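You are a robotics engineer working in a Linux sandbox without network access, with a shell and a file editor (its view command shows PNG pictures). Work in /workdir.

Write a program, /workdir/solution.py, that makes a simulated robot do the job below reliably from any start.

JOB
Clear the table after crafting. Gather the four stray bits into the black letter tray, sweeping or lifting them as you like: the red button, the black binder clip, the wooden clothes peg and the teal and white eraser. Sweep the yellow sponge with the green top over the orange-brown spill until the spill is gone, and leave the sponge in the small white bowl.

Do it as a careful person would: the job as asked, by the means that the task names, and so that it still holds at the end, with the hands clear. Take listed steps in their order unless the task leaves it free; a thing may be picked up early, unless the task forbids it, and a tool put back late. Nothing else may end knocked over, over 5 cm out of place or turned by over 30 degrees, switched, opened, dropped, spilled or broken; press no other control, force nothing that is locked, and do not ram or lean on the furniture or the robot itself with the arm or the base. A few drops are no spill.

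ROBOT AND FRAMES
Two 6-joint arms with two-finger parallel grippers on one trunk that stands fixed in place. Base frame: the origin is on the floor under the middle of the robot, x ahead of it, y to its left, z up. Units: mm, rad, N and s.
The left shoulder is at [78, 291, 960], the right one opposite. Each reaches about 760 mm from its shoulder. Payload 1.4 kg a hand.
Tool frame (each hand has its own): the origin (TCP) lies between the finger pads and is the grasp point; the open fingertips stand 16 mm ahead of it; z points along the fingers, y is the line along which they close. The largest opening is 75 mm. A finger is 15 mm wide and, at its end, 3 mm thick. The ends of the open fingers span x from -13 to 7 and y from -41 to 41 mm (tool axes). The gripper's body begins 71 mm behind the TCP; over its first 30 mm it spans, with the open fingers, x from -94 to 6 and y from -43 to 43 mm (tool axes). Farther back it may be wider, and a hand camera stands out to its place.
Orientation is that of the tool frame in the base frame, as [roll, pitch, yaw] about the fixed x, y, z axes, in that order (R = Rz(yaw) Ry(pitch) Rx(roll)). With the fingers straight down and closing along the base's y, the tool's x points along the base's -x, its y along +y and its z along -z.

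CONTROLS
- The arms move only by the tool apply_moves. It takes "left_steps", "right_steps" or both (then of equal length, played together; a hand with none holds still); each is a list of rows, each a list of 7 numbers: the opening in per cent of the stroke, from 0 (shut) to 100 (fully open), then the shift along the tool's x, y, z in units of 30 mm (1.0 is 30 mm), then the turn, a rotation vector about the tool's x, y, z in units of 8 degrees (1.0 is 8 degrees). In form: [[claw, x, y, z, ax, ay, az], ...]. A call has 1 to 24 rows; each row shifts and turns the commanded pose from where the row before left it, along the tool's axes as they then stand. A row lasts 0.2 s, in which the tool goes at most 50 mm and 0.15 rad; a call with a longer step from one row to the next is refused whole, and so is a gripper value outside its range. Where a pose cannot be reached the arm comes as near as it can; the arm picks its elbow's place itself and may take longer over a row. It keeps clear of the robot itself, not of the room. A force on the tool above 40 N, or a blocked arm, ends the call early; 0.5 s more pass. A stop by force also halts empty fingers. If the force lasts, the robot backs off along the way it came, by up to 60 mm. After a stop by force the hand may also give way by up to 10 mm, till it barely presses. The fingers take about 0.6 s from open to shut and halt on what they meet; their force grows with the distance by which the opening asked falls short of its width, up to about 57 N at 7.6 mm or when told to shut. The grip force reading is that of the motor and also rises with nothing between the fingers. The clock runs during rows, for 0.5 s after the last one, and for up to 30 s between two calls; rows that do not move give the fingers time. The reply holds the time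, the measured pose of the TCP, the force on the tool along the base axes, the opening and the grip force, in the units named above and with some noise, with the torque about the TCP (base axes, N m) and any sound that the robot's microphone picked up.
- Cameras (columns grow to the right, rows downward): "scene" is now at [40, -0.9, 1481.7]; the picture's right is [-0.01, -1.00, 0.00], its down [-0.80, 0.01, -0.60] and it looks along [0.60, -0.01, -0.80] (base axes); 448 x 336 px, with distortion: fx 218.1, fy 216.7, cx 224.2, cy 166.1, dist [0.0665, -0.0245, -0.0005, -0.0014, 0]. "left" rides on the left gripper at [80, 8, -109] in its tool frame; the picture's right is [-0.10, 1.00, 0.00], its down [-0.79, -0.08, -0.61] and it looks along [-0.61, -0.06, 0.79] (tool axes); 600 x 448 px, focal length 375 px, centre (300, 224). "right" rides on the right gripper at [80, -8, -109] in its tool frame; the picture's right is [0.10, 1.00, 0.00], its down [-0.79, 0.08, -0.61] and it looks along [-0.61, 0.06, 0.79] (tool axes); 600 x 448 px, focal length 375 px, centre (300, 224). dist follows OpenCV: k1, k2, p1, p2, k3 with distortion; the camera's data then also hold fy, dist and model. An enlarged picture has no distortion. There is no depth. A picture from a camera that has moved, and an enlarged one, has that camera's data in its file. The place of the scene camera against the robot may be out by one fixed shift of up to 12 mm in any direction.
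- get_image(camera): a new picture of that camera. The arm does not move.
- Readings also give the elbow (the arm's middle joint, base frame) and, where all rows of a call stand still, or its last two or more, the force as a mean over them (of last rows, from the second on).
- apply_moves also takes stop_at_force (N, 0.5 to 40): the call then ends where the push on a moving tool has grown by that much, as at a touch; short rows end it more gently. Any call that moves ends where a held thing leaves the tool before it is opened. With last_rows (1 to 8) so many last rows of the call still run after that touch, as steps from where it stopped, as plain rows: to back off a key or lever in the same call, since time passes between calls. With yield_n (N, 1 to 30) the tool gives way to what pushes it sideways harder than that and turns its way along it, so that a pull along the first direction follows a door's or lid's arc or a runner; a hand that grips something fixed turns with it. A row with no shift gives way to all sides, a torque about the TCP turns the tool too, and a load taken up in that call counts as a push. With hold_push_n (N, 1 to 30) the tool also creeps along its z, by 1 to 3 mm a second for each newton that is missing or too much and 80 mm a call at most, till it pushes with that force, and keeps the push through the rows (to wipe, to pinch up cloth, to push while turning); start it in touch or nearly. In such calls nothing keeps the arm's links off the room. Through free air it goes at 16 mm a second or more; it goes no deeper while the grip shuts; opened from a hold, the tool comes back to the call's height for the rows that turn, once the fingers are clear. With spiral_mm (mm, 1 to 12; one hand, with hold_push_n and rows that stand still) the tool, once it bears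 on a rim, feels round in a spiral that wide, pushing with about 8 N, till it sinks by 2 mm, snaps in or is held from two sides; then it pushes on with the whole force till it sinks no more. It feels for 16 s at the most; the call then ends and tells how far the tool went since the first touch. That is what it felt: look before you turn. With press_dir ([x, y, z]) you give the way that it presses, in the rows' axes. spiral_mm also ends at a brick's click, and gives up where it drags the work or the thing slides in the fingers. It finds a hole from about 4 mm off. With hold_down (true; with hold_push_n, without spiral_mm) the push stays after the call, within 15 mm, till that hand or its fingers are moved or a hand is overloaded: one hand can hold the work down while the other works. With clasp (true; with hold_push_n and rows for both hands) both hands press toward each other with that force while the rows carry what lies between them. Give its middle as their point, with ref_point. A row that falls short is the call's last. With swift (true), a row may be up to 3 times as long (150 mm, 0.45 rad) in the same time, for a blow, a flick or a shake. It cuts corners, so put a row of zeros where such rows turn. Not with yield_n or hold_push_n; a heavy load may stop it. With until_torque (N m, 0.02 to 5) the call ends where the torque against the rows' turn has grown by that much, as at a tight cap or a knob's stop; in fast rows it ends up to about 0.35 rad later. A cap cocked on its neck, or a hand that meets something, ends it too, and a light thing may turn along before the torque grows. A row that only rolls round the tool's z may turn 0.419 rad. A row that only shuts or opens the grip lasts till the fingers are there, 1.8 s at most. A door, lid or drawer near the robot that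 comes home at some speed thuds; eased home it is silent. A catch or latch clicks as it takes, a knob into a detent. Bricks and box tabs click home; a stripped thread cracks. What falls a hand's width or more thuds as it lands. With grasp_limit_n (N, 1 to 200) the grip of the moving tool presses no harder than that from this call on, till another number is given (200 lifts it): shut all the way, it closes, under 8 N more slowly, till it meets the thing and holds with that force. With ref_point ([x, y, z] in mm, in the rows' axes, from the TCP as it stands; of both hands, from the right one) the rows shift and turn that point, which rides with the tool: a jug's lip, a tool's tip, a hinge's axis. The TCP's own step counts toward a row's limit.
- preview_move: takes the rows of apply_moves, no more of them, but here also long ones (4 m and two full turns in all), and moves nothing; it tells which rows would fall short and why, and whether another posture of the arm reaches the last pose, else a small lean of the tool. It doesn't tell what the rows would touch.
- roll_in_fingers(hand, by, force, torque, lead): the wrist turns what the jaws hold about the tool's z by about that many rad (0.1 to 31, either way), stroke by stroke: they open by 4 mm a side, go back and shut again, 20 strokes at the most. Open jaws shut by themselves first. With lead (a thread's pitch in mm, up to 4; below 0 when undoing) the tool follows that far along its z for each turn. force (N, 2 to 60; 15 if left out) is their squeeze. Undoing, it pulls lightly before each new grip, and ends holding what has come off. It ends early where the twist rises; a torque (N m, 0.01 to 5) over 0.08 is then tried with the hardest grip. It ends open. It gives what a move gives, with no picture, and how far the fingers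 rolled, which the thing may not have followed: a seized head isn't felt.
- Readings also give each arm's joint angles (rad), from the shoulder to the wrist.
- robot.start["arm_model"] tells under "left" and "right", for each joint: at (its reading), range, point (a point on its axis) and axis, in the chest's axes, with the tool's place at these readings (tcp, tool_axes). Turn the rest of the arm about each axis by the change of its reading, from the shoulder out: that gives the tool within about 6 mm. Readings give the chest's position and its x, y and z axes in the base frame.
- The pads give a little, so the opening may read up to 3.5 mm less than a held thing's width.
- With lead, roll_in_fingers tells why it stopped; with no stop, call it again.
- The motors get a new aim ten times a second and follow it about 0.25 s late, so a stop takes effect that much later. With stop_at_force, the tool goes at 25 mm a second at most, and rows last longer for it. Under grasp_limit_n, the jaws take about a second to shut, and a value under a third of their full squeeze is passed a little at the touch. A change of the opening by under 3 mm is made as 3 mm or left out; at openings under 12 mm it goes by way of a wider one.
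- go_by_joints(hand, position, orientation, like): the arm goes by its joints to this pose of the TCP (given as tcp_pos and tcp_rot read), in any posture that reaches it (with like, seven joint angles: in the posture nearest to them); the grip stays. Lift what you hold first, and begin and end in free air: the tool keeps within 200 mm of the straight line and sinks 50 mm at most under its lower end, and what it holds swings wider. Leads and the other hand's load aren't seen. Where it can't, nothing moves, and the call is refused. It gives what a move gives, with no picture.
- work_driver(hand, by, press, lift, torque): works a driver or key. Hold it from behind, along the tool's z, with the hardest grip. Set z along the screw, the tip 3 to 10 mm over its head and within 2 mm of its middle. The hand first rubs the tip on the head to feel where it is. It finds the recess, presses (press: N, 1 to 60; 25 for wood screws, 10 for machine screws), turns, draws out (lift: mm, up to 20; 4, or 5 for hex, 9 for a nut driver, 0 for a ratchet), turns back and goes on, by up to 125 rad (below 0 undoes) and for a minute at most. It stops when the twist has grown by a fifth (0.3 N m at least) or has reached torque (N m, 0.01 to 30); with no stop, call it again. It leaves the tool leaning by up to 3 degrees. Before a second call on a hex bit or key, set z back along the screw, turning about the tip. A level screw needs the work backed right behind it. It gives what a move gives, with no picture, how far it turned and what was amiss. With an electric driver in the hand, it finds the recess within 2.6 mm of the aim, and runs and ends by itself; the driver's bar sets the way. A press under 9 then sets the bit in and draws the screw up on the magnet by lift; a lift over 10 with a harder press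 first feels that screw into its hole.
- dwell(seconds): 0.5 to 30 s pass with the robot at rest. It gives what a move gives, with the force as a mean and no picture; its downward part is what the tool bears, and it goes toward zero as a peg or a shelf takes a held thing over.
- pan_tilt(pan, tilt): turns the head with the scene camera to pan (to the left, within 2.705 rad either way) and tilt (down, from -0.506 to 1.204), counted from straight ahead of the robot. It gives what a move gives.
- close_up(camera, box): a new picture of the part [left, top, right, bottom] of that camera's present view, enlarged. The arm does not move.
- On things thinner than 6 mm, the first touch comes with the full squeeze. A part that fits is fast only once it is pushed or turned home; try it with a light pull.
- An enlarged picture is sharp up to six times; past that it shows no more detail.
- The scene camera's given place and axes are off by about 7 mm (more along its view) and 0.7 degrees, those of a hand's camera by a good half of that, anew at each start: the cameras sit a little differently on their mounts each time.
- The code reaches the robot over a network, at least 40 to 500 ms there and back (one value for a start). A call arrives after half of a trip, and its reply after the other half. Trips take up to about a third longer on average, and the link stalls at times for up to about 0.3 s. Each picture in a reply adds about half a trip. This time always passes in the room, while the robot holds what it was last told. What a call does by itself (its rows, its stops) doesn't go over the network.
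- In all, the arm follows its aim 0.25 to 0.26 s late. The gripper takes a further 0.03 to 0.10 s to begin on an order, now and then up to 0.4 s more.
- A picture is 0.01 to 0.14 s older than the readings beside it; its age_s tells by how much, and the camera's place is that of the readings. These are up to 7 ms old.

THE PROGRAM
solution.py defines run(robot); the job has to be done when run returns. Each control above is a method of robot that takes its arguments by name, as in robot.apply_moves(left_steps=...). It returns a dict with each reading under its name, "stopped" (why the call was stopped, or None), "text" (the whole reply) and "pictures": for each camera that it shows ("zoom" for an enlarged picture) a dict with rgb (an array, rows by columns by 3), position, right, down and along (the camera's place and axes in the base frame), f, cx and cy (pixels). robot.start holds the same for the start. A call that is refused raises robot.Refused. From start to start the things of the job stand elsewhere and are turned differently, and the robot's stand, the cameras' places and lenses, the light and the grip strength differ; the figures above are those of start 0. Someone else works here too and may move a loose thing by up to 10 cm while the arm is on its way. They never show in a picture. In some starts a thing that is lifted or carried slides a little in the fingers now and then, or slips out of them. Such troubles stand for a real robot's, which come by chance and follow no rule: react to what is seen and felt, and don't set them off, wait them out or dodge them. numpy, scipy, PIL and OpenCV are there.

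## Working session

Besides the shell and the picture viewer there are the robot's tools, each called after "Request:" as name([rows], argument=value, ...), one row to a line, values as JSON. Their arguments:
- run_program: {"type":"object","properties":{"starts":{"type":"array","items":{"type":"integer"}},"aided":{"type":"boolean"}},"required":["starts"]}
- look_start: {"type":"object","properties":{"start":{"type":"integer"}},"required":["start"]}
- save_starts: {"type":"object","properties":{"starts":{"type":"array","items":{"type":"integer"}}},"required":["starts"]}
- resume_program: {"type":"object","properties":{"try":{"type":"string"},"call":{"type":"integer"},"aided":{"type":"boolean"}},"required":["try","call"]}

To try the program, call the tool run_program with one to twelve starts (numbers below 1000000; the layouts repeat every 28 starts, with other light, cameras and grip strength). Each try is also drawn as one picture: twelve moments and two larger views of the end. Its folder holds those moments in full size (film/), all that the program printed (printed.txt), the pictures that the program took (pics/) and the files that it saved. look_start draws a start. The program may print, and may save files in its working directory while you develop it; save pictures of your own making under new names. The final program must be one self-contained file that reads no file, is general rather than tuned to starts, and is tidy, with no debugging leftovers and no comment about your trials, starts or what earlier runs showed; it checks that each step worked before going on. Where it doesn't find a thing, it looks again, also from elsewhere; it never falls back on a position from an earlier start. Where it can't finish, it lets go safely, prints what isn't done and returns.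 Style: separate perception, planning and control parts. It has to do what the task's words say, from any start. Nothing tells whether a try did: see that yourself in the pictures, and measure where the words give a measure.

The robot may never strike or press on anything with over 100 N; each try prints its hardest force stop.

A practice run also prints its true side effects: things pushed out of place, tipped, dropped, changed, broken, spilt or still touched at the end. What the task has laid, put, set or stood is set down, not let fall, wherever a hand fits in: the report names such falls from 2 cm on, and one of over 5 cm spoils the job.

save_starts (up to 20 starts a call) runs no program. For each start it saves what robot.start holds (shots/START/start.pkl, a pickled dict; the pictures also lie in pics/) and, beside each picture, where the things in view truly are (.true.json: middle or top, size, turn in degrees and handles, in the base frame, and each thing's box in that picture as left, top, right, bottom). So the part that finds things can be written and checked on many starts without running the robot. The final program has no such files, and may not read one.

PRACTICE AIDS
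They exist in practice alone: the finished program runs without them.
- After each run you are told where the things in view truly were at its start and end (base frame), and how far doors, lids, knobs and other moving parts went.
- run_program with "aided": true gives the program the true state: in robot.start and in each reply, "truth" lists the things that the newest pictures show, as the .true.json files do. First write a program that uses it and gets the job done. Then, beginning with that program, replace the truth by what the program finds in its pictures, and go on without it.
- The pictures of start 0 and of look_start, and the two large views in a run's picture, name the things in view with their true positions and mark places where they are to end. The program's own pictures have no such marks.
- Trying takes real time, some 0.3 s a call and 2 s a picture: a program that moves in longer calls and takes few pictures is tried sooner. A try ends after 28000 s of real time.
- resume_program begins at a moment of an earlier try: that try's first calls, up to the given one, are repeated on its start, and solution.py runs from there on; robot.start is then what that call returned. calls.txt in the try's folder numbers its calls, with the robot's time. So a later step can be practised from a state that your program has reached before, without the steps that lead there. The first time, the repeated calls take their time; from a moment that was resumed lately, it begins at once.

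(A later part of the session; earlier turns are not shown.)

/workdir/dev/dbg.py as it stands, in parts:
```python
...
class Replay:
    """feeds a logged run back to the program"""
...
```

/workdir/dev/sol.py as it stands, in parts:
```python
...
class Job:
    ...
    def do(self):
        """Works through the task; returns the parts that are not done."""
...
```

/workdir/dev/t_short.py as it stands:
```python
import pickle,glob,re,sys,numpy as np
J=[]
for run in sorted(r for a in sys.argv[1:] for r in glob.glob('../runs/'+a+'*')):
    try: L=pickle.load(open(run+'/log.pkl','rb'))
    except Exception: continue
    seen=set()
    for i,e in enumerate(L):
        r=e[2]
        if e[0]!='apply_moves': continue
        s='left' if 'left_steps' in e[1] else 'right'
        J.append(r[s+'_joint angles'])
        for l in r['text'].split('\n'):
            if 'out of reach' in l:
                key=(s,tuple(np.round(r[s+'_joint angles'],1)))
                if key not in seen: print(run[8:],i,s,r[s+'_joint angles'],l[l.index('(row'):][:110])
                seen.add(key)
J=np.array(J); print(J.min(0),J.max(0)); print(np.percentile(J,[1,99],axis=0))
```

```bash
cd /workdir/dev; sed -n '/use_sponge/,$p' ../runs/026_start7/trace.txt | cut -c1-200; python t_short.py 026 025 | cut -c1-200; sed -n '/^\[1[23][0-9]\] gather/,/^\[142/p' ../runs/026_start17/trace.txt | cut -c1-150; sed -n '/^\[1[34][0-9]\] gather/,/^\[158/p' ../runs/026_start0/trace.txt | cut -c1-150; cat > t_r7.py <<'E'
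from dbg import *
r=Replay('../runs/026_start7'); job=Job(r)
old=sol.plan_strokes
def ps(*a):
    pickle.dump(a,open('ps.pkl','wb')); s=old(*a); print('strokes',s is not None,len(a[2]),a[2].min(0),a[2].max(0),a[4],[(o.name,o.place) for o in a[3]]); return s
sol.plan_strokes=ps
try: job.do()
except EndOfLog as e: print('end',e)
E
python t_r7.py
```

```text
[194] use_sponge []
  open_to t=313.7 tipz 104.6  F [-3.5, -1.2, -0.6] gap 75.0 grip 0.1 
  settle t=319.3 tipz 41.9 err(tool) [-0.4  1.4  0. ] rot [-0.3  0.1 -0.2] F [-0.6, -0.7, 2.4] gap 75.0 grip 0.1 
  shut t=324.8 tipz 7.0  F [-0.5, -0.1, 2.1] gap 49.6 grip 5.4 
[206] put_in_bowl []
  settle t=342.4 tipz 63.7 err(tool) [ 0.1  1.1 -0.9] rot [ 0.2 -0.1 -0.3] F [-4.5, 1.1, -0.5] gap 46.4 grip 6.0 
  touch_down t=349.6 tipz 40.9  F [-0.9, 0.4, 4.8] gap 46.4 grip 6.4 
  open_to t=350.6 tipz 32.5  F [-3.7, -0.6, 0.6] gap 74.5 grip 0.3 
[222] survey []
      {'tray': [517.0, 76.0], 'bowl': [605.0, -346.0], 'sponge': [602.0, -347.0]} in tray ['clip', 'peg', 'eraser', 'button'] True
[225] use_sponge []
  open_to t=363.6 tipz 150.8  F [-5.7, -0.2, -1.0] gap 74.5 grip 0.0 
  settle t=369.6 tipz 84.7 err(tool) [ 0.7  0.9 -0.1] rot [ 0.2  0.3 -0.3] F [-11.0, 0.5, -1.6] gap 74.5 grip 0.1 
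  shut t=375.4 tipz 52.8  F [-1.3, -0.9, 0.0] gap 43.9 grip 5.6 
[237] put_in_bowl []
  settle t=388.6 tipz 65.1 err(tool) [-0.1  0.   0.7] rot [-0.1 -0.   0.1] F [-3.6, -0.5, 0.3] gap 43.7 grip 5.3 
  touch_down t=397.2 tipz 41.9  F [-1.3, 0.1, 3.2] gap 43.9 grip 5.4 
  open_to t=398.2 tipz 40.4  F [-1.6, -0.4, 1.8] gap 74.8 grip 0.0 
[253] survey []
      {'tray': [518.0, 76.0], 'bowl': [601.0, -345.0], 'sponge': [610.0, -346.0]} in tray ['clip', 'peg', 'eraser', 'button'] True
[256] Not done: the spill is not gone.
025_start1 10 left [0.349, 1.059, 0.0, 0.436, 1.541, 1.571, 0.272] (row 12: joint 4 at its end (1 is at the shoulder); short by 3.0 mm and 0.07 rad)
026_start17 133 left [0.555, 1.155, 0.0, 0.421, 1.553, 1.623, -1.292] (row 11: joint 4 at its end (1 is at the shoulder); short by 4.0 mm and 0.105 rad)
026_start17 134 left [0.555, 1.152, 0.0, 0.461, 1.52, 1.623, -1.26] (row 1: joint 4 at its end (1 is at the shoulder); short by 7.0 mm and 0.105 rad)
026_start17 135 left [0.536, 1.168, 0.0, 0.422, 1.534, 1.623, -1.138] (row 6: joint 4 at its end (1 is at the shoulder); short by 2.0 mm and 0.07 rad)
026_start17 137 left [0.522, 1.185, 0.0, 0.375, 1.548, 1.625, -1.028] (row 5: joint 4 at its end (1 is at the shoulder); short by 3.0 mm and 0.052 rad)
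026_start17 139 left [0.489, 1.203, 0.0, 0.365, 1.531, 1.625, -0.784] (row 7: joint 4 at its end (1 is at the shoulder); short by 4.0 mm and 0.087 rad)
026_start17 140 left [0.487, 1.203, 0.0, 0.372, 1.52, 1.625, -0.731] (row 1: joint 4 at its end (1 is at the shoulder); short by 5.0 mm and 0.052 rad)
026_start17 141 left [0.459, 1.213, 0.0, 0.363, 1.517, 1.627, -0.588] (row 6: joint 4 at its end (1 is at the shoulder); short by 4.0 mm and 0.07 rad)
026_start17 142 left [0.459, 1.222, 0.0, 0.33, 1.532, 1.625, -0.552] (row 1: joint 4 at its end (1 is at the shoulder); short by 3.0 mm and 0.035 rad)
026_start22 85 left [0.169, 1.098, 0.0, 0.55, 1.529, 1.56, 0.492] (row 10: joint 4 at its end (1 is at the shoulder); short by 4.0 mm and 0.052 rad)
026_start22 86 left [0.169, 1.112, 0.0, 0.536, 1.529, 1.559, 0.452] (row 1: joint 4 at its end (1 is at the shoulder); short by 3.0 mm and 0.035 rad)
[-1.077 -0.079  0.     0.311  0.045  0.899 -1.979] [0.871 1.227 0.    2.314 1.553 2.14  1.995]
[[-1.028   0.2106  0.      0.6246  0.3204  0.976  -1.925 ]
 [ 0.768   1.145   0.      2.279   1.4404  1.911   1.9254]]
[132] gather ['peg']
[132] make_room ['peg']
[142] Setback: the left arm does not get where it is sent.
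[143] gather ['clip']
[143] make_room ['clip']
  open_to t=273.4 tipz 93.9  F [0.8, -0.8, -0.5] gap 47.6 grip 0.0 
  settle t=281.3 tipz 34.1 err(tool) [-0.7  0.   0.8] rot [-0.1  0.1  0. ] F [-5.3, -0.4, 1.3] gap 47.6 grip 0.0 
  touch_down t=287.2 tipz -1.8  F [-0.7, 0.3, 3.5] gap 47.6 grip 0.8 
  shut t=290.8 tipz -1.9  F [1.7, 0.9, 4.1] gap 23.4 grip 7.5 
[158] Setback: it has slipped from the fingers.
strokes False 2736 [713.7 469.7 760. ] [797.8 600.  760. ] 385.0 [('tray', array([517.5,  75.7,   3.1])), ('bowl', array([ 604.6, -346. ,    5. ]))]
strokes False 2736 [713.7 469.7 760. ] [797.8 600.  760. ] 385.0 [('tray', array([517.5,  75.6,   3.1])), ('bowl', array([ 603.1, -346. ,    5. ]))]
end (243, 'apply_moves')
```

View /workdir/runs/026_start7/film.png

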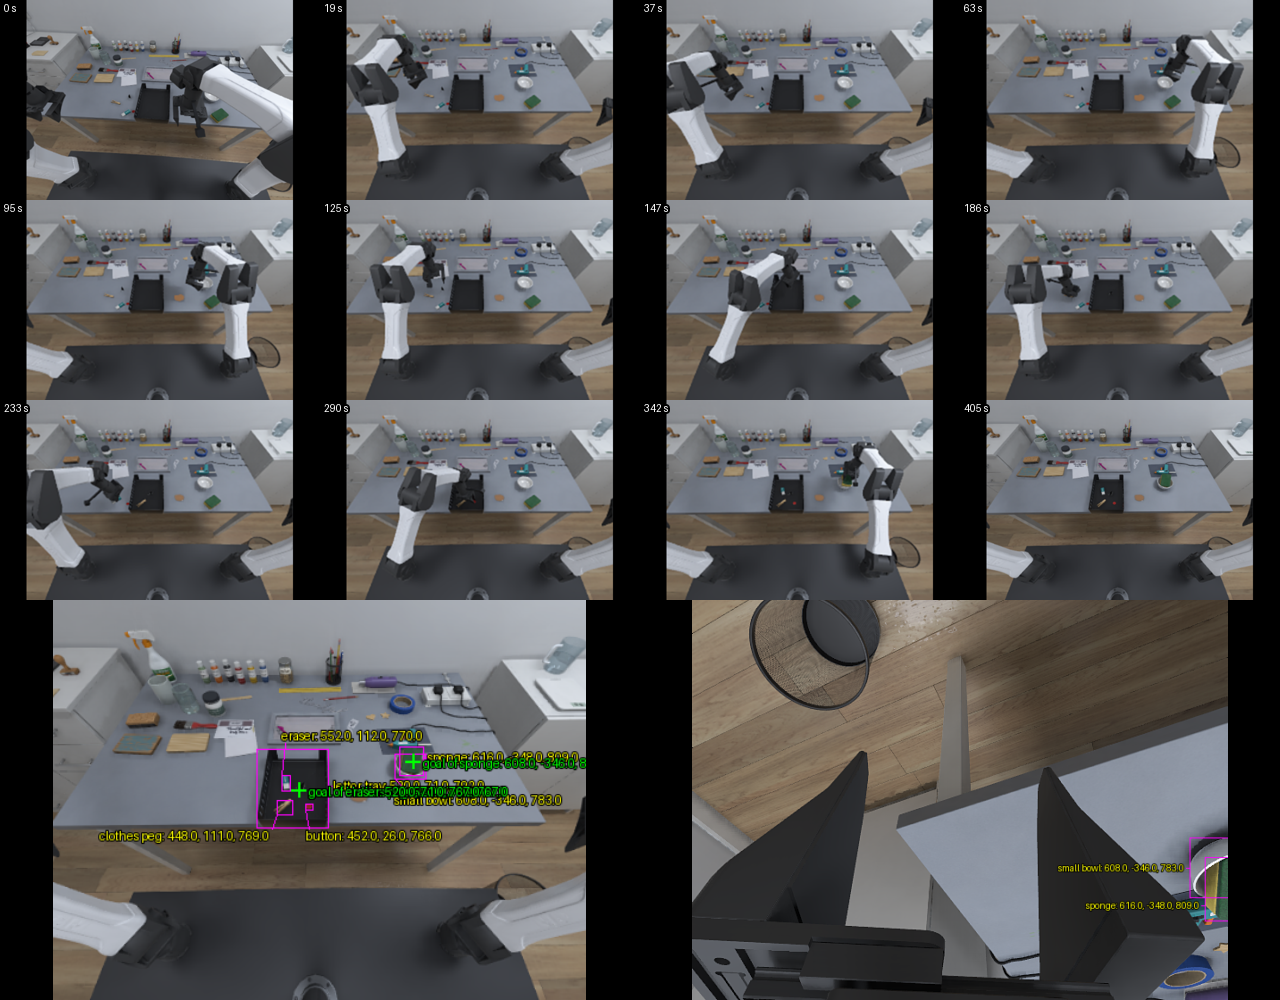

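```bash
cd /workdir/dev; wc -l p*.py; cat p1_base.py
```

```text
  278 p1_base.py
  596 p2_see.py
  298 p3_plan.py
  187 p4_move.py
  391 p5_job.py
   17 pics.py
   17 probe_self.py
 1784 total
"""Clear the craft table: four stray bits into the letter tray, wipe the spill, sponge into the bowl.

Geometry    rotations, arm kinematics, and the shapes of the things and of the hand
Perception  finds outlines by colour, fits the shapes to them, and calibrates arms and cameras
Planning    picks viewing poses, grasps, places in the tray and wiping strokes
Control     turns planned poses into guarded moves
Job         the steps of the task, each checked before the next begins

Units are mm, rad and N. Poses are (position, rotation matrix) in the calibrated base frame.
"""
from contextlib import suppress
from dataclasses import dataclass, replace
from functools import cached_property
from itertools import cycle

import cv2
import numpy as np
from scipy.optimize import least_squares
from scipy.spatial.transform import Rotation

# ======================================================================================
# Geometry
# ======================================================================================

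TABLE_Z = 760.0                      # the calibration takes up any difference to the real height
UP = np.array([0.0, 0.0, 1.0])
DOWN = np.diag([-1.0, 1.0, -1.0])    # tool axes with the fingers straight down
TIP = 16.0                           # the fingertips stand this far ahead of the TCP
STROKE = 75.0
WALL = 3.0                           # thickness of the walls and floors of tray and bowl
SIDES = ("left", "right")


def turn(vector):
    return Rotation.from_rotvec(vector).as_matrix()


def turn_vector(matrix):
    return Rotation.from_matrix(matrix).as_rotvec()


def turn_z(angle):
    c, s = np.cos(angle), np.sin(angle)
    zero, one = np.zeros_like(c), np.ones_like(c)
    return np.moveaxis(np.array([[c, -s, zero], [s, c, zero], [zero, zero, one]]), (0, 1), (-2, -1))


def heading(angle):
    return np.stack([np.cos(angle), np.sin(angle), np.zeros_like(angle)], axis=-1)


def wrap(angle):
    return (angle + np.pi) % (2 * np.pi) - np.pi


def square_up(matrix):
    return Rotation.from_matrix(matrix).as_matrix()


def placed(points, pose):
    """Tool-frame points in the base frame, for one pose or many."""
    return points @ pose[1].swapaxes(-1, -2) + pose[0][..., None, :]


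def combinations(*choices):
    return [grid.ravel() for grid in np.meshgrid(*choices, indexing="ij")]


def oblong(half_x, half_y, radius, middle=0.0):
    """Plan of a rectangle with rounded corners; a circle if the radius is as large as the halves."""
    angles = (np.arange(24) + 0.5) * np.pi / 12
    rim = np.c_[np.cos(angles), np.sin(angles)]
    return np.sign(rim) * [half_x - radius, half_y - radius] + radius * rim + [middle, 0.0]


def mirrored(half_plan):
    half_plan = np.array(half_plan, float)
    return np.r_[half_plan, half_plan[::-1] * [1, -1]]


def prism(plan, bottom, top):
    return np.r_[np.c_[plan, np.full(len(plan), bottom)], np.c_[plan, np.full(len(plan), top)]]


@dataclass(frozen=True, eq=False)
class Shape:
    """A thing at rest, with x along its length and z up from the surface below it."""
    colour: str               # the colour class that its outline is made of
    coloured: np.ndarray      # corners of the part that has this colour
    size: tuple               # length, width and height of the whole thing
    marks: np.ndarray = None  # points on its other parts, which tell its ends apart
    hold: float = 0.0         # x of the best place for the fingers
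    sleeve: bool = False      # the colour covers the top and the long sides, but not the ends

    @property
    def radius(self):
        """Of the corners in plan: things as wide as long are round."""
        return self.size[1] / 2 if self.size[0] == self.size[1] else 3.0

    @property
    def body(self):
        return prism(oblong(self.size[0] / 2, self.size[1] / 2, self.radius), 0.0, self.size[2])

    def toppled(self, taper=0.0, hold=0.0):
        """The same thing fallen on its side; a wedge that widens by the angle `taper` lies on its flank."""
        length, width, height = self.size
        rotation = turn([0.0, taper, 0.0]) @ turn([np.pi / 2, 0.0, 0.0])
        shift = np.array([0.0, height / 2, 0.5 - (self.coloured @ rotation.T)[:, 2].min()])
        marks = None if self.marks is None else self.marks @ rotation.T + shift
        return Shape(self.colour, self.coloured @ rotation.T + shift, (length, height, width), marks, hold, self.sleeve)

    def corners_seen_from(self, eye):
        """Corners of the coloured outline for one or many eye points in the shape's own axes."""
        corners = np.broadcast_to(self.coloured, eye.shape[:-1] + self.coloured.shape).copy()
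        if self.sleeve:
            facing = eye[..., None, 1] * np.sign(self.coloured[:, 1]) > self.size[1] / 2 + 0.08 * eye[..., 2:]
            corners[..., 2] = np.where(facing, corners[..., 2], self.coloured[:, 2].max())
        return corners


CLIP_WIRES = np.array([(x, side * (8.0 - 0.37 * x), 12.5 + level * (6.4 + 0.05 * x))
                       for x in np.arange(0.0, -15.0, -2.0) for side in (-1, 1) for level in (-1, 1)])
ERASER_WHITE_END = np.array([(x, y, z) for x in (14.0, 20.0, 26.0) for y in (-5.0, 5.0) for z in (9.0, 12.0)])
CLIP = Shape("black", prism(mirrored([(20.0, 0.8), (3.5, 6.8)]), 0, 25), (40, 26, 25), CLIP_WIRES,
             hold=-12.0)        # by the ends of its handles, since its wedge shoots out of the fingers
PEG = Shape("wood", prism(mirrored([(36, 2.7), (30, 5.6), (-36, 9.0)]), 0, 10), (72, 17, 10), hold=4.0)
ERASER = Shape("teal", prism(oblong(19.2, 11.2, 0.5, -10.3), 0.5, 12.2), (62, 22, 12), ERASER_WHITE_END, sleeve=True)
SPONGE = Shape("sponge", prism(oblong(45, 30, 7), 1.5, 31), (90, 60, 32))
SHAPES = {      # the ways in which each thing can lie, the usual one first
    "button": (Shape("red", prism(oblong(10.8, 10.8, 10.8), 0.6, 3.4), (22, 22, 4)),),
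    "clip": (CLIP, CLIP.toppled(0.35, hold=9.0)),
    "peg": (PEG, PEG.toppled(0.05)),
    "eraser": (ERASER, ERASER.toppled()),
    "sponge": (SPONGE, SPONGE.toppled()),
    "bowl": (Shape("white", prism(oblong(54.3, 54.3, 54.3), 44, 45.5), (110, 110, 46)),),
    "tray": (Shape("dark", prism(oblong(150, 110, 5), 0, 65), (300, 220, 65)),),
}
BITS = ("button", "clip", "peg", "eraser")


@dataclass
class Thing:
    """Where a thing is: x, y and yaw of its shape, which stands on the height `floor`."""
    name: str
    shape: Shape
    place: np.ndarray
    floor: float = TABLE_Z
    sure: bool = False        # a hand's camera has seen its whole outline

    @property
    def foot(self):
        return np.r_[self.place[:2], self.floor]

    @property
    def middle(self):
        return self.foot + UP * self.shape.size[2] / 2

    @property
    def yaw(self):
        return self.place[2]

    def to_base(self, points):
        return points @ turn_z(self.yaw).T + self.foot

    def to_own(self, points):
        return (points - self.foot) @ turn_z(self.yaw)

    def corners_seen_from(self, eye):
        return self.to_base(self.shape.corners_seen_from(self.to_own(eye)))

    def beside(self, points):
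        """How far points lie outside the thing's plan (below zero: inside)."""
        beyond = np.abs(self.to_own(points)[..., :2]) - np.array(self.shape.size[:2]) / 2 + self.shape.radius
        return np.linalg.norm(np.maximum(beyond, 0), axis=-1) + np.minimum(beyond.max(axis=-1), 0) - self.shape.radius

    def distance(self, points, from_inside=False):
        """Signed distance of points to the thing as a solid, or to its walls from the inside."""
        flat = -self.beside(points) - WALL if from_inside else self.beside(points)
        above = points[..., 2] - self.floor - self.shape.size[2]
        return np.hypot(np.maximum(flat, 0), np.maximum(above, 0)) + np.minimum(np.maximum(flat, above), 0)


def finger_corners(gap, side):
    """Corners of one finger in the tool frame: a wedge that grows from the tip toward the body."""
    sections = ((0.0, -4.0, 3.0), (66.0, -94.0, 22.0), (87.0, -94.0, 22.0))
    return np.array([(x, side * (gap / 2 + y), TIP - back) for back, heel, thickness in sections
                     for x in (heel, 7.0) for y in (0.0, thickness)])


def tip_corners(gap):
    corners = np.r_[finger_corners(gap, -1), finger_corners(gap, 1)]
    return corners[corners[:, 2] == TIP]


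HAND_BODY = prism(oblong(50.0, 62.0, 1.0, -44.0), -140.0, -63.0)
HAND_CAMERA = prism(oblong(45.0, 28.0, 1.0, 55.0), -150.0, -92.0)
TRUNK = np.array([160.0, 470.0, 1030.0])      # the robot's body lies within this x, this y to either side and this z


class Kinematics:
    """One arm. The calibration adds offsets to the joint readings and a shift to the whole arm."""
    USED = [0, 1, 3, 4, 5, 6]
    LIMIT_MARGIN = 0.06
    STRAIGHTEST_ELBOW = 0.6

    def __init__(self, start, side):
        model = start["arm_model"][side]
        chest, axes = np.array(start["chest position"]), np.array(start["chest axes"])
        self.home = np.array(model["at"])[self.USED]
        self.points = np.array(model["point"])[self.USED] @ axes + chest
        self.axes = np.array(model["axis"])[self.USED] @ axes
        self.axes /= np.linalg.norm(self.axes, axis=1, keepdims=True)
        self.tcp = np.array(model["tcp"]) @ axes + chest
        self.tool = square_up((np.array(model["tool_axes"]) @ axes).T)
        self.range = np.array(model["range"])[self.USED]
        self.low, self.high = self.range[:, 0] + self.LIMIT_MARGIN, self.range[:, 1] - self.LIMIT_MARGIN
        self.low[2] = self.STRAIGHTEST_ELBOW
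        self.offsets, self.shift = np.zeros(6), np.zeros(3)

    def _steps(self, joints):
        return turn((self.axes * (joints - self.home)[..., None]).reshape(-1, 3)).reshape(joints.shape + (3, 3))

    def read_pose(self, joints):
        """The pose that the robot reports for these joint readings (one set or many)."""
        steps = self._steps(np.asarray(joints))
        position, rotation = self.tcp, self.tool
        for k in range(5, -1, -1):
            step = steps[..., k, :, :]
            position = (step @ (position - self.points[k])[..., None])[..., 0] + self.points[k]
            rotation = step @ rotation
        return position, rotation

    def true_pose(self, joints):
        position, rotation = self.read_pose(joints + self.offsets)
        return position + self.shift, rotation

    def skeleton(self, joints):
        """Where the six joints truly are."""
        steps, points = self._steps(joints + self.offsets), self.points.copy()
        for k in range(4, -1, -1):
            points[k + 1:] = (points[k + 1:] - self.points[k]) @ steps[k].T + self.points[k]
        return points + self.shift

    def joints_of_reading(self, pose, near):
        return self._solve(self.read_pose, pose, np.asarray(near, float), -np.inf, np.inf)[0]

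    def reach(self, pose, within=0.3):
        """Joint readings that bring the tool truly to a pose (one or many), and whether they get there."""
        azimuth = self.azimuth(pose[0])
        yaw = np.arctan2(-pose[1][..., 0, 1], pose[1][..., 1, 1])
        sense = np.sign(self.axes[0, 2])
        guess = np.stack(np.broadcast_arrays(sense * azimuth, 0.6, 1.4, 1.0, np.pi / 2,
                                             sense * wrap(azimuth - yaw)), axis=-1)
        joints, misses = self._solve(self.true_pose, pose, guess, self.low, self.high)
        corners = placed(np.r_[HAND_BODY[::6], HAND_CAMERA[::6]], self.read_pose(joints))
        return joints, (misses < within) & (np.abs(corners) > TRUNK - within).any(axis=-1).all(axis=-1)

    def azimuth(self, point):
        return np.arctan2(point[..., 1] - self.points[0, 1], point[..., 0] - self.points[0, 0])

    @staticmethod
    def _solve(forward, pose, joints, low, high):
        lever, nudge = 200.0, 1e-4
        wanted, wanted_axes = pose[0][..., None, :], pose[1][..., None, :, :]
        step = 0.0
        for _ in range(16):
            joints = np.clip(joints + step, low, high)
            positions, axes = forward(joints[..., None, :] + np.r_[np.zeros((1, 6)), nudge * np.eye(6)])
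            twists = np.cross(axes, wanted_axes, axis=-2).sum(axis=-1) / 2
            errors = np.concatenate([wanted - positions, lever * twists], axis=-1)
            misses = np.linalg.norm(errors[..., 0, :], axis=-1)
            if misses.max() < 0.02:
                break
            slopes = (errors[..., :1, :] - errors[..., 1:, :]) / nudge
            step = np.linalg.solve(slopes @ slopes.swapaxes(-1, -2) + 10 * np.eye(6),
                                   slopes @ errors[..., 0, :, None])[..., 0]
            step /= np.maximum(1.0, np.abs(step).max(axis=-1, keepdims=True) / 0.5)
        return joints, misses
```

```bash
cd /workdir/dev; sed -n 1,380p p2_see.py
```

```text
# ======================================================================================
# Perception
# ======================================================================================

WORK_AREA = ((230.0, 800.0), (-640.0, 600.0))     # the part of the room that is searched
OUTLINE_WAYS = heading(np.arange(24) * np.pi / 12)[:, :2]
FINGERTIP_APEX = (4.8, 1.7)     # its x, and its y beyond the finger's inner face, as the hand camera sees it


def bounds(points, margin):
    return tuple((points[:, k].min() - margin, points[:, k].max() + margin) for k in (0, 1))


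def around(thing, margin):
    return bounds(thing.to_base(thing.shape.body), margin)


def camera_pose(picture):
    return np.array(picture["position"]), square_up(np.c_[picture["right"], picture["down"], picture["along"]])


@dataclass(eq=False)
class View:
    """An undistorted picture, with the readings that tell where it was taken from."""
    source: str                    # "scene", "left" or "right"
    rgb: np.ndarray
    missing: np.ndarray            # where it has no picture
    focal: float
    centre: np.ndarray
    read_pose: tuple               # of the camera, as reported
    joints: dict                   # readings of both arms
    gaps: dict

    def rays(self, pixels):
        """Camera-frame rays (z = 1) through these pixel indices."""
        flat = (np.asarray(pixels, float) + 0.5 - self.centre) / self.focal
        return np.concatenate([flat, np.ones(flat.shape[:-1] + (1,))], axis=-1)

    def pixels(self, in_camera):
        return self.focal * in_camera[..., :2] / np.maximum(in_camera[..., 2:], 10.0) + self.centre - 0.5

    def hull_mask(self, in_camera, grow=0):
        mask = np.zeros(self.rgb.shape[:2], np.uint8)
        if (in_camera[:, 2] > 10).any():
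            hull = cv2.convexHull(np.round(self.pixels(in_camera)).astype(np.int32))
            cv2.fillConvexPoly(mask, hull, 1)
            if grow:
                cv2.polylines(mask, [hull], True, 1, 2 * grow)
        return mask > 0


def stitched(pictures):
    """Joins enlargements taken from one camera pose: the picture, its gaps, its focal length and centre."""
    focal = max(picture["f"] for picture in pictures)
    corners = np.array([(np.array(corner) - (p["cx"], p["cy"])) * focal / p["f"]
                        for p in pictures for corner in ((0, 0), p["rgb"].shape[1::-1])])
    centre = -corners.min(axis=0)
    size = tuple(int(side) for side in np.ptp(corners, axis=0))
    total, weight = np.zeros(size[::-1] + (3,), np.float32), np.full(size[::-1], 1e-6, np.float32)
    for p in pictures:
        scale = focal / p["f"]
        warp = np.c_[scale * np.eye(2), centre - 0.5 + scale * (0.5 - np.array([p["cx"], p["cy"]]))]
        share = np.pad(np.ones(np.array(p["rgb"].shape[:2]) - 2, np.uint8), 1)
        share = cv2.warpAffine(cv2.distanceTransform(share, cv2.DIST_L2, 3) + 1e-3, warp, size)
        total += share[..., None] * cv2.warpAffine(p["rgb"], warp, size, borderMode=cv2.BORDER_REPLICATE)
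        weight += share
    return total / weight[..., None], weight < 1e-4, focal, centre


def grown(mask, pixels):
    kernel = cv2.getStructuringElement(cv2.MORPH_ELLIPSE, (2 * pixels + 1,) * 2)
    return cv2.dilate(mask.astype(np.uint8), kernel) > 0


def relative_to_table(rgb, bare):
    """Divides a picture by a smooth fit of the table's own colour, which cancels light and cast."""
    rgb = cv2.GaussianBlur(rgb.astype(np.float32), (0, 0), 0.7) + 1.0
    rows, columns = np.mgrid[0:rgb.shape[0], 0:rgb.shape[1]].astype(np.float32)
    u, v = columns / rgb.shape[1] - 0.5, rows / rgb.shape[0] - 0.5
    terms = np.stack([np.ones_like(u), u, v, u * u, u * v, v * v], axis=-1)
    if bare.sum() < 2000:
        bare = np.ones_like(bare)
    samples, sample_terms = np.log(rgb[bare][::23]), terms[bare][::23]
    light = samples.mean(axis=1)
    typical = np.median(samples[light > np.percentile(light, 80) - 0.5], axis=0)
    weights = np.zeros((6, 3))
    for _ in range(3):
        off = samples - typical - sample_terms @ weights
        plain = (np.ptp(off, axis=1) < 0.12) & (np.abs(off.mean(axis=1)) < 0.25)
        used = sample_terms[plain]
        weights = np.linalg.solve(used.T @ used + (1 + 0.002 * len(used)) * np.eye(6),
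                                  used.T @ (samples[plain] - typical))
    return rgb / np.exp(typical + np.clip(terms @ weights, -0.4, 0.4)).astype(np.float32)


def colour_classes(relative, bit_pixels):
    """Masks by colour. Black is judged against the surroundings of patches up to `bit_pixels` wide.

    Since black borders on shadow, it comes in three depths.
    """
    light = relative.mean(axis=2)
    nearby = cv2.morphologyEx(light, cv2.MORPH_CLOSE, np.ones((bit_pixels, bit_pixels)))
    shade = np.where(np.ptp(relative, axis=2) < 0.13, light / np.minimum(nearby, 0.9), 1.0)
    r, g, b = np.moveaxis(relative / (light[..., None] + 0.05), 2, 0)
    lit = light > 0.22
    return {
        "red": lit & (r - g > 0.4) & (g - b < 0.3 * (r - g)),
        "wood": lit & (r - b > 0.3) & (r - g > 0.05) & (g - b > 0.45 * (r - g)),
        "teal": lit & ((g + b) / 2 - r > np.where(light > 0.8, 0.15, 0.27)) & (b > g - 0.25),
        "sponge": (light > 0.12) & (g - b > 0.2) & (r - g < 0.42 * (g - b)),
        "white": (light > 1.17) & (np.abs(r - b) < 0.4) & (np.abs(r - g) < 0.2),
        "black": shade < 0.56, "deeper black": shade < 0.44, "deepest black": shade < 0.33,
        "dark": (light < 0.45) & (r - b < 0.9),
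        "brown": lit & (r - b > 0.4) & (r - g > 0.36 * (r - b)) & (r - g < 0.75 * (r - b)),
    }


@dataclass(eq=False)
class Sighting:
    """The outline of a thing in one view, as its farthest extent in each of OUTLINE_WAYS."""
    view: View
    thing: Thing
    extents: np.ndarray
    trusted: np.ndarray       # False where something hides that end of the outline
    depth: float
    doubt: float              # about 1 for the worst fit that passes as this thing

    def shift_from(self, other):
        """About how far the outline has moved since another sighting from the same camera pose."""
        shifts = np.abs(self.extents - other.extents)[self.trusted & other.trusted]
        return np.percentile(shifts, 70) * self.depth if len(shifts) else np.inf


def outline_extents(in_camera):
    return (in_camera[..., :2] / in_camera[..., 2:] @ OUTLINE_WAYS.T).max(axis=-2)


class Study:
    """Finds things in one view, given the camera's pose and what is known to be in the way."""

    def __init__(self, view, camera, table_edge, robot_mask, tray, slack):
        self.view, self.slack = view, slack
        self.position, self.axes = camera
        height, width = view.rgb.shape[:2]
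        pixels = np.stack(np.meshgrid(np.arange(width), np.arange(height)), axis=-1)
        self.ground = self.on_plane(pixels, TABLE_Z)
        x, y = self.ground[..., 0], self.ground[..., 1]
        self.table = (x > table_edge) & (x < WORK_AREA[0][1]) & (y > WORK_AREA[1][0]) & (y < WORK_AREA[1][1])
        self.blind = np.pad(np.zeros((height - 2, width - 2), bool), 1, constant_values=True)
        self.blind |= robot_mask | view.missing
        self.tray = self.tray_floor = np.zeros_like(self.blind)
        if tray is not None:
            brim = self.on_plane(pixels, TABLE_Z + tray.shape.size[2])
            self.tray_floor = np.maximum(tray.beside(self.ground), tray.beside(brim)) < -12.0
            corners = self.to_camera(tray.to_base(tray.shape.coloured))
            self.tray = view.hull_mask(corners, grow=int(1 + view.focal * slack / 4))
        self.relative = relative_to_table(view.rgb, self.table & ~self.blind & ~self.tray)
        self.light = self.relative.mean(axis=2)
        self.bit_pixels = int(50 * view.focal / (self.position[2] - TABLE_Z)) | 1
        self.classes = colour_classes(self.relative, self.bit_pixels)

    def to_camera(self, points):
        return (points - self.position) @ self.axes

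    def on_plane(self, pixels, z):
        rays = self.view.rays(pixels) @ self.axes.T
        return self.position + rays * ((z - self.position[2]) / np.minimum(rays[..., 2:], -0.05))

    def sample(self, image, points):
        columns, rows = np.moveaxis(np.round(self.view.pixels(self.to_camera(points))).astype(int), -1, 0)
        return image[np.clip(rows, 0, image.shape[0] - 1), np.clip(columns, 0, image.shape[1] - 1)]

    def patches(self, mask, bridge, least=25):
        """Pixel lists of the connected patches of a mask, with gaps up to `bridge` mm closed."""
        distance = np.linalg.norm(self.ground[mask] - self.position, axis=1) if mask.any() else [300.0]
        reach = max(1, round(bridge / 2 * self.view.focal / np.median(distance)))
        count, labels = cv2.connectedComponents(grown(mask, reach).astype(np.uint8))
        owner = labels[rows, columns]
        return [np.c_[columns, rows][owner == k] for k in np.nonzero(np.bincount(owner, minlength=count) >= least)[0]]

    def find(self, name, known, floor=TABLE_Z):
        """Sightings of a thing in all patches of its colour, however doubtful; `known` is where it was, or None."""
        colour = SHAPES[name][0].colour
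        beyond = {"clip": self.tray | ~self.table, "peg": self.tray | ~self.table, "button": self.tray,
                  "eraser": self.tray, "tray": ~self.table, "bowl": grown(self.classes["sponge"], 2)}
        hidden = self.blind | beyond.get(name, False)
        masks = [mask & ~hidden for label, mask in self.classes.items() if label.endswith(colour)]
        if name == "tray":
            masks = [cv2.morphologyEx(mask.astype(np.uint8), cv2.MORPH_OPEN, np.ones((2, 2))) > 0 for mask in masks]
        hidden = grown(hidden, 2)
        fits = [self.fit(Thing(name, shape, np.zeros(3), floor), patch, hidden, known)
                for mask in masks for patch in self.patches(mask, 3.0) for shape in SHAPES[name]]
        return [fit for fit in fits if fit and (name not in BITS or self.stands_free(fit.thing))]

    def fit(self, thing, patch, hidden, known):
        """Fits a thing's shape to a patch: for every yaw the best position, then the best yaw."""
        shape = thing.shape
        reach = self.view.rays(patch)[:, :2] @ OUTLINE_WAYS.T
        extents = reach.max(axis=0) + 0.3 / self.view.focal
        at_end = reach > extents - 1.0 / self.view.focal
        trusted = ~(at_end & hidden[patch[:, 1], patch[:, 0], None]).any(axis=0)
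        spot = self.on_plane(patch.mean(axis=0), thing.floor + shape.coloured[:, 2].mean())
        depth = self.to_camera(spot)[2]
        span = (extents[:12] + extents[12:]).max() * depth / np.linalg.norm(np.ptp(shape.coloured, axis=0))
        if trusted.sum() < 11 or not 0.4 < span < 1.5 or not self.table[tuple(patch.mean(axis=0).astype(int)[::-1])]:
            return None

        yaws = np.radians(np.arange(0.0, 360.0, 1.5))
        turned = turn_z(yaws).transpose(0, 2, 1)
        corners = shape.corners_seen_from(turned @ (self.position - spot)) @ turned
        feet = np.c_[spot[:2] - corners.mean(axis=1)[:, :2], np.full(len(yaws), thing.floor)]
        near = self.to_camera(spot + np.array([[0, 0, 0], [1, 0, 0], [0, 1, 0]]))
        shifts = OUTLINE_WAYS @ (near[1:, :2] / near[1:, 2:] - near[0, :2] / near[0, 2]).T * depth
        radii = (extents + np.roll(extents, 12)) / 2 * depth
        slopes = np.c_[shifts, radii, np.ones(24)]      # by x, y, scale and a blurred rim
        priors = np.diag(2 / np.array([50.0, 50.0, self.slack, 0.6 * depth / self.view.focal]) ** 2)
        weights = np.tile(trusted.astype(float), (len(yaws), 1))
        for _ in range(4):
            misses = (extents - outline_extents(self.to_camera(corners + feet[:, None]))) * depth
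            normal = np.einsum("yk,ki,kj->yij", weights, slopes, slopes) + priors
            steps = np.linalg.solve(normal, ((weights * misses) @ slopes)[..., None])[..., 0]
            feet[:, :2] += steps[:, :2]
            misses -= steps @ slopes.T
            weights = trusted / (1 + (misses / (0.7 + 0.01 * shape.size[0])) ** 2)
        misfits = np.abs(misses[:, trusted]).mean(axis=1) + 0.15 * np.abs(steps[:, 3])
        doubts = misfits / (0.9 + 0.02 * shape.size[0]) + 0.15 * (shape is not SHAPES[thing.name][0])
        if shape.marks is not None:
            doubts += self.lack_of_marks(shape, shape.marks @ turned + feet[:, None])
        if shape.colour == "black":         # a shadow is never as dark
            doubts += 4.0 * max(np.percentile(self.light[patch[:, 1], patch[:, 0]], 20) - 0.18, 0.0)
        if known is not None and known.sure and known.beside(spot) < 5.0:
            doubts += 0.25 * ((np.cos(yaws - known.yaw) < 0.0) | (shape is not known.shape))
        best = np.argmin(doubts)
        sure = self.view.source != "scene" and trusted.sum() >= 22
        thing = replace(thing, place=np.r_[feet[best, :2], yaws[best]], sure=sure)
        return Sighting(self.view, thing, extents, trusted, depth, doubts[best])

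    def hides(self, thing):
        return self.sample(self.blind | self.tray, thing.to_base(thing.shape.coloured)).mean() > 0.3

    def stands_free(self, thing):
        """Whether bare table shows around a thing, as it does not around a part of something larger."""
        length, width, height = thing.shape.size
        ring = thing.to_base(prism(oblong(length / 2 + 12, width / 2 + 12, width / 2 + 12), 0.0, height))
        colours = self.sample(self.relative, ring)[~self.sample(self.blind | self.tray | ~self.table, ring)]
        light = colours.mean(axis=1)
        return np.sum((np.ptp(colours, axis=1) < 0.13) & (light > 0.55) & (light < 1.25)) > 0.5 * len(light)

    @cached_property
    def contrast(self):
        """Brightness against the surroundings, which is the same in light and in shadow."""
        levels = np.clip(self.light * 200, 0, 255).astype(np.uint8)
        return self.light * 200 / (cv2.medianBlur(levels, min(self.bit_pixels, 151)) + 2.0)

    @cached_property
    def thin_lines(self):
        smooth = cv2.medianBlur(np.clip(self.light * 128, 0, 255).astype(np.uint8), 11) / 128
        lines = np.minimum(np.abs(self.light - smooth), 0.15) * ~(self.blind | self.classes["black"])
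        return cv2.GaussianBlur(cv2.dilate(lines, np.ones((3, 3))), (0, 0), 1.0)

    def lack_of_marks(self, shape, marks):
        """For each trial pose, how little shows of the eraser's white end or of the clip's wires."""
        if shape.sleeve:
            return 0.4 * (1.3 - np.minimum(self.sample(self.contrast, marks), 1.5).mean(axis=1))
        return 5.0 * (0.08 - self.sample(self.thin_lines, marks).mean(axis=1))

    def follow(self, thing):
        """The tray or the bowl near its last place, told by its edges alone, as when much of it is hidden; or None."""
        return self.find_walls(thing) if thing.name == "tray" else self.find_rim(thing)

    def find_rim(self, bowl):
        pitch, reach = 1.5, 75
        steps = pitch * np.arange(-reach - 42, reach + 43)
        grid = bowl.foot + np.stack(np.broadcast_arrays(steps[:, None], steps, bowl.shape.size[2] - 1.0), axis=-1)
        hidden = self.sample(self.blind | grown(self.classes["sponge"], 1), grid)
        light = np.where(hidden, np.nan, self.sample(np.minimum(self.light, 1.5), grid))

        def around_all(radius, way):
            row, column = np.round(42 + radius * way[:2] / pitch).astype(int)
            return light[row:row + 2 * reach + 1, column:column + 2 * reach + 1]

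        votes = 0.0
        for way in heading(np.arange(48) * np.pi / 24):
            rim = np.fmax(around_all(52.5, way), around_all(54.0, way))
            votes += np.nan_to_num(np.clip((rim - around_all(58.0, way)) / 0.2, -1.0, 1.0) * (rim > 0.9)) / 48
        best = np.array(np.unravel_index(np.argmax(votes), votes.shape))
        return replace(bowl, place=bowl.place + np.r_[pitch * (best - reach), 0.0]) if votes.max() > 0.3 else None

    def find_walls(self, tray):
        length, width, height = tray.shape.size
        normals = np.repeat(heading(np.arange(4) * np.pi / 2), 12, axis=0)
        along = np.tile(np.linspace(-0.45, 0.45, 12), 4)[:, None]
        walls = (normals / 2 + np.cross(UP, normals) * along) * (length, width, 0.0)
        darkness = cv2.GaussianBlur(np.clip((0.62 - self.light) / 0.25, 0.0, 1.0), (0, 0), 1.0)
        darkness[self.blind] = np.nan
        for pitch, count in ((7.0, 16), (2.5, 4), (1.0, 4)):
            steps = pitch * np.arange(-count, count + 1)
            places = tray.place + np.stack(combinations(steps, steps, steps[::2] / 250.0), axis=1)
            turned = turn_z(places[:, 2]).transpose(0, 2, 1)
            points = walls @ turned + (places * (1, 1, 0) + UP * TABLE_Z)[:, None]
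            outward = normals @ turned * (1.5 + 0.7 * pitch)
            facing = np.sum((self.position - points) * outward, axis=-1) > 0.0     # these walls show their foot
            points[..., 2] += height * ~facing
            contrast = self.sample(darkness, points - outward) - self.sample(darkness, points + outward)
            votes = np.mean(np.nan_to_num(contrast) * np.where(facing, 0.5, 1.0), axis=1)
            shifts = np.linalg.norm(places[:, :2] - tray.place[:2], axis=1)
            tray = replace(tray, place=places[np.argmax(votes - 0.0004 * shifts)])
        return tray if votes.max() > 0.15 else None

    def in_tray(self, name):
        """Whether a patch of a bit's colour, and of about its size, lies on the tray's floor."""
        shape = SHAPES[name][0]
        mask, bridge = (self.glints(), 16.0) if shape is CLIP else (self.classes[shape.colour], 3.0)
        for patch in self.patches(mask & self.tray_floor & ~self.blind, bridge):
            (_, sides, _) = cv2.minAreaRect(self.on_plane(patch, TABLE_Z)[:, :2].astype(np.float32))
            if 0.4 < max(sides) / shape.size[0] < 1.5 and min(sides) > 0.5 * shape.size[1]:
                return True
        return False

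    def glints(self):
        """Colourless spots that stand out from the tray's floor, as the clip's wires do."""
        glints = (self.contrast > 1.4) & self.tray_floor
        _, labels = cv2.connectedComponents(grown(glints, 2).astype(np.uint8))
        coloured = self.classes["red"] | self.classes["wood"] | self.classes["teal"]
        return glints & ~np.isin(labels, labels[coloured | ~self.tray_floor | self.blind])

    def sponge_in(self, bowl):
        """Whether most of the sponge is seen over the bowl's mouth, where it can only rest in the bowl."""
        patches = self.patches(self.classes["sponge"] & ~self.blind, 3.0, least=200)
        height = bowl.floor + bowl.shape.size[2] + 12.0
        return any(np.mean(bowl.beside(self.on_plane(patch, height)) < 3.0) > 0.7 for patch in patches)

    def remains(self, spill):
        """The points in and around a spill's place that are still tinted, or None if it is not in view."""
        low, high = spill.min(axis=0) - 30.0, spill.max(axis=0) + 30.0
        grid = np.stack(np.broadcast_arrays(np.arange(low[0], high[0], 2.0)[:, None],
                                            np.arange(low[1], high[1], 2.0), TABLE_Z), axis=-1)
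        covered = grown(self.blind | self.tray | ~self.table, 3)
        if self.sample(covered, spill).mean() > 0.01:
            return None
        colours = self.sample(self.relative, grid)
        seen = (~self.sample(covered, grid) & (colours.mean(axis=2) > 0.45)).astype(np.float32)
        tints = (colours[..., 0] - colours[..., 2]) / colours.mean(axis=2)
        tints = cv2.GaussianBlur(tints * seen, (0, 0), 1.5) / (cv2.GaussianBlur(seen, (0, 0), 1.5) + 1e-6)
        return grid[(seen > 0) & (tints > np.percentile(tints[seen > 0], 40) + 0.04)]

    def stains(self, colour, things):
        """Patches of this colour on the open table, each as the points that it covers."""
        mask = self.classes[colour] & self.table & ~self.blind & ~self.tray
        for thing in things:
            mask &= ~self.view.hull_mask(self.to_camera(thing.to_base(thing.shape.body)), grow=3)
        return [self.on_plane(patch, TABLE_Z) for patch in self.patches(mask, 3.0, least=6)]

    def front_edge(self):
        """x of the table's front edge: where the wooden floor gives way to the table."""
        across = np.arange(-450.0, 451.0, 15.0)
        ahead = np.arange(*WORK_AREA[0], 1.0)
        grid = np.stack(np.broadcast_arrays(ahead[:, None], across, TABLE_Z), axis=-1)
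        bare = (np.abs(self.sample(self.relative, grid) - 1).max(axis=2) < 0.2).mean(axis=1)
        return ahead[np.argmax(bare > 0.6 * bare.max())]

    def bare_spots(self):
        """Points of the table with nothing on it for the span of an open hand around them."""
        plain = (np.abs(self.relative - 1).max(axis=2) < 0.2) & self.table & ~self.blind
        ahead, across = (np.arange(*limits, 2.0) for limits in WORK_AREA)
        grid = np.stack(np.broadcast_arrays(ahead[:, None], across, TABLE_Z), axis=-1)
        return grid[::8, ::8][~grown(~self.sample(plain, grid), 28)[::8, ::8]]

    def fingertip(self, expected):
        """The pixel of a fingertip's apex near the expected one, if it stands out from the table."""
        half = round(0.075 * self.view.focal)
        left, top = np.round(expected).astype(int) - half
        window = self.light[max(top, 0):top + 2 * half, max(left, 0):left + 2 * half]
        if window.shape != (2 * half,) * 2:
            return None
        window = cv2.resize(window, None, fx=4, fy=4)
        background = window[:3 * half]
```

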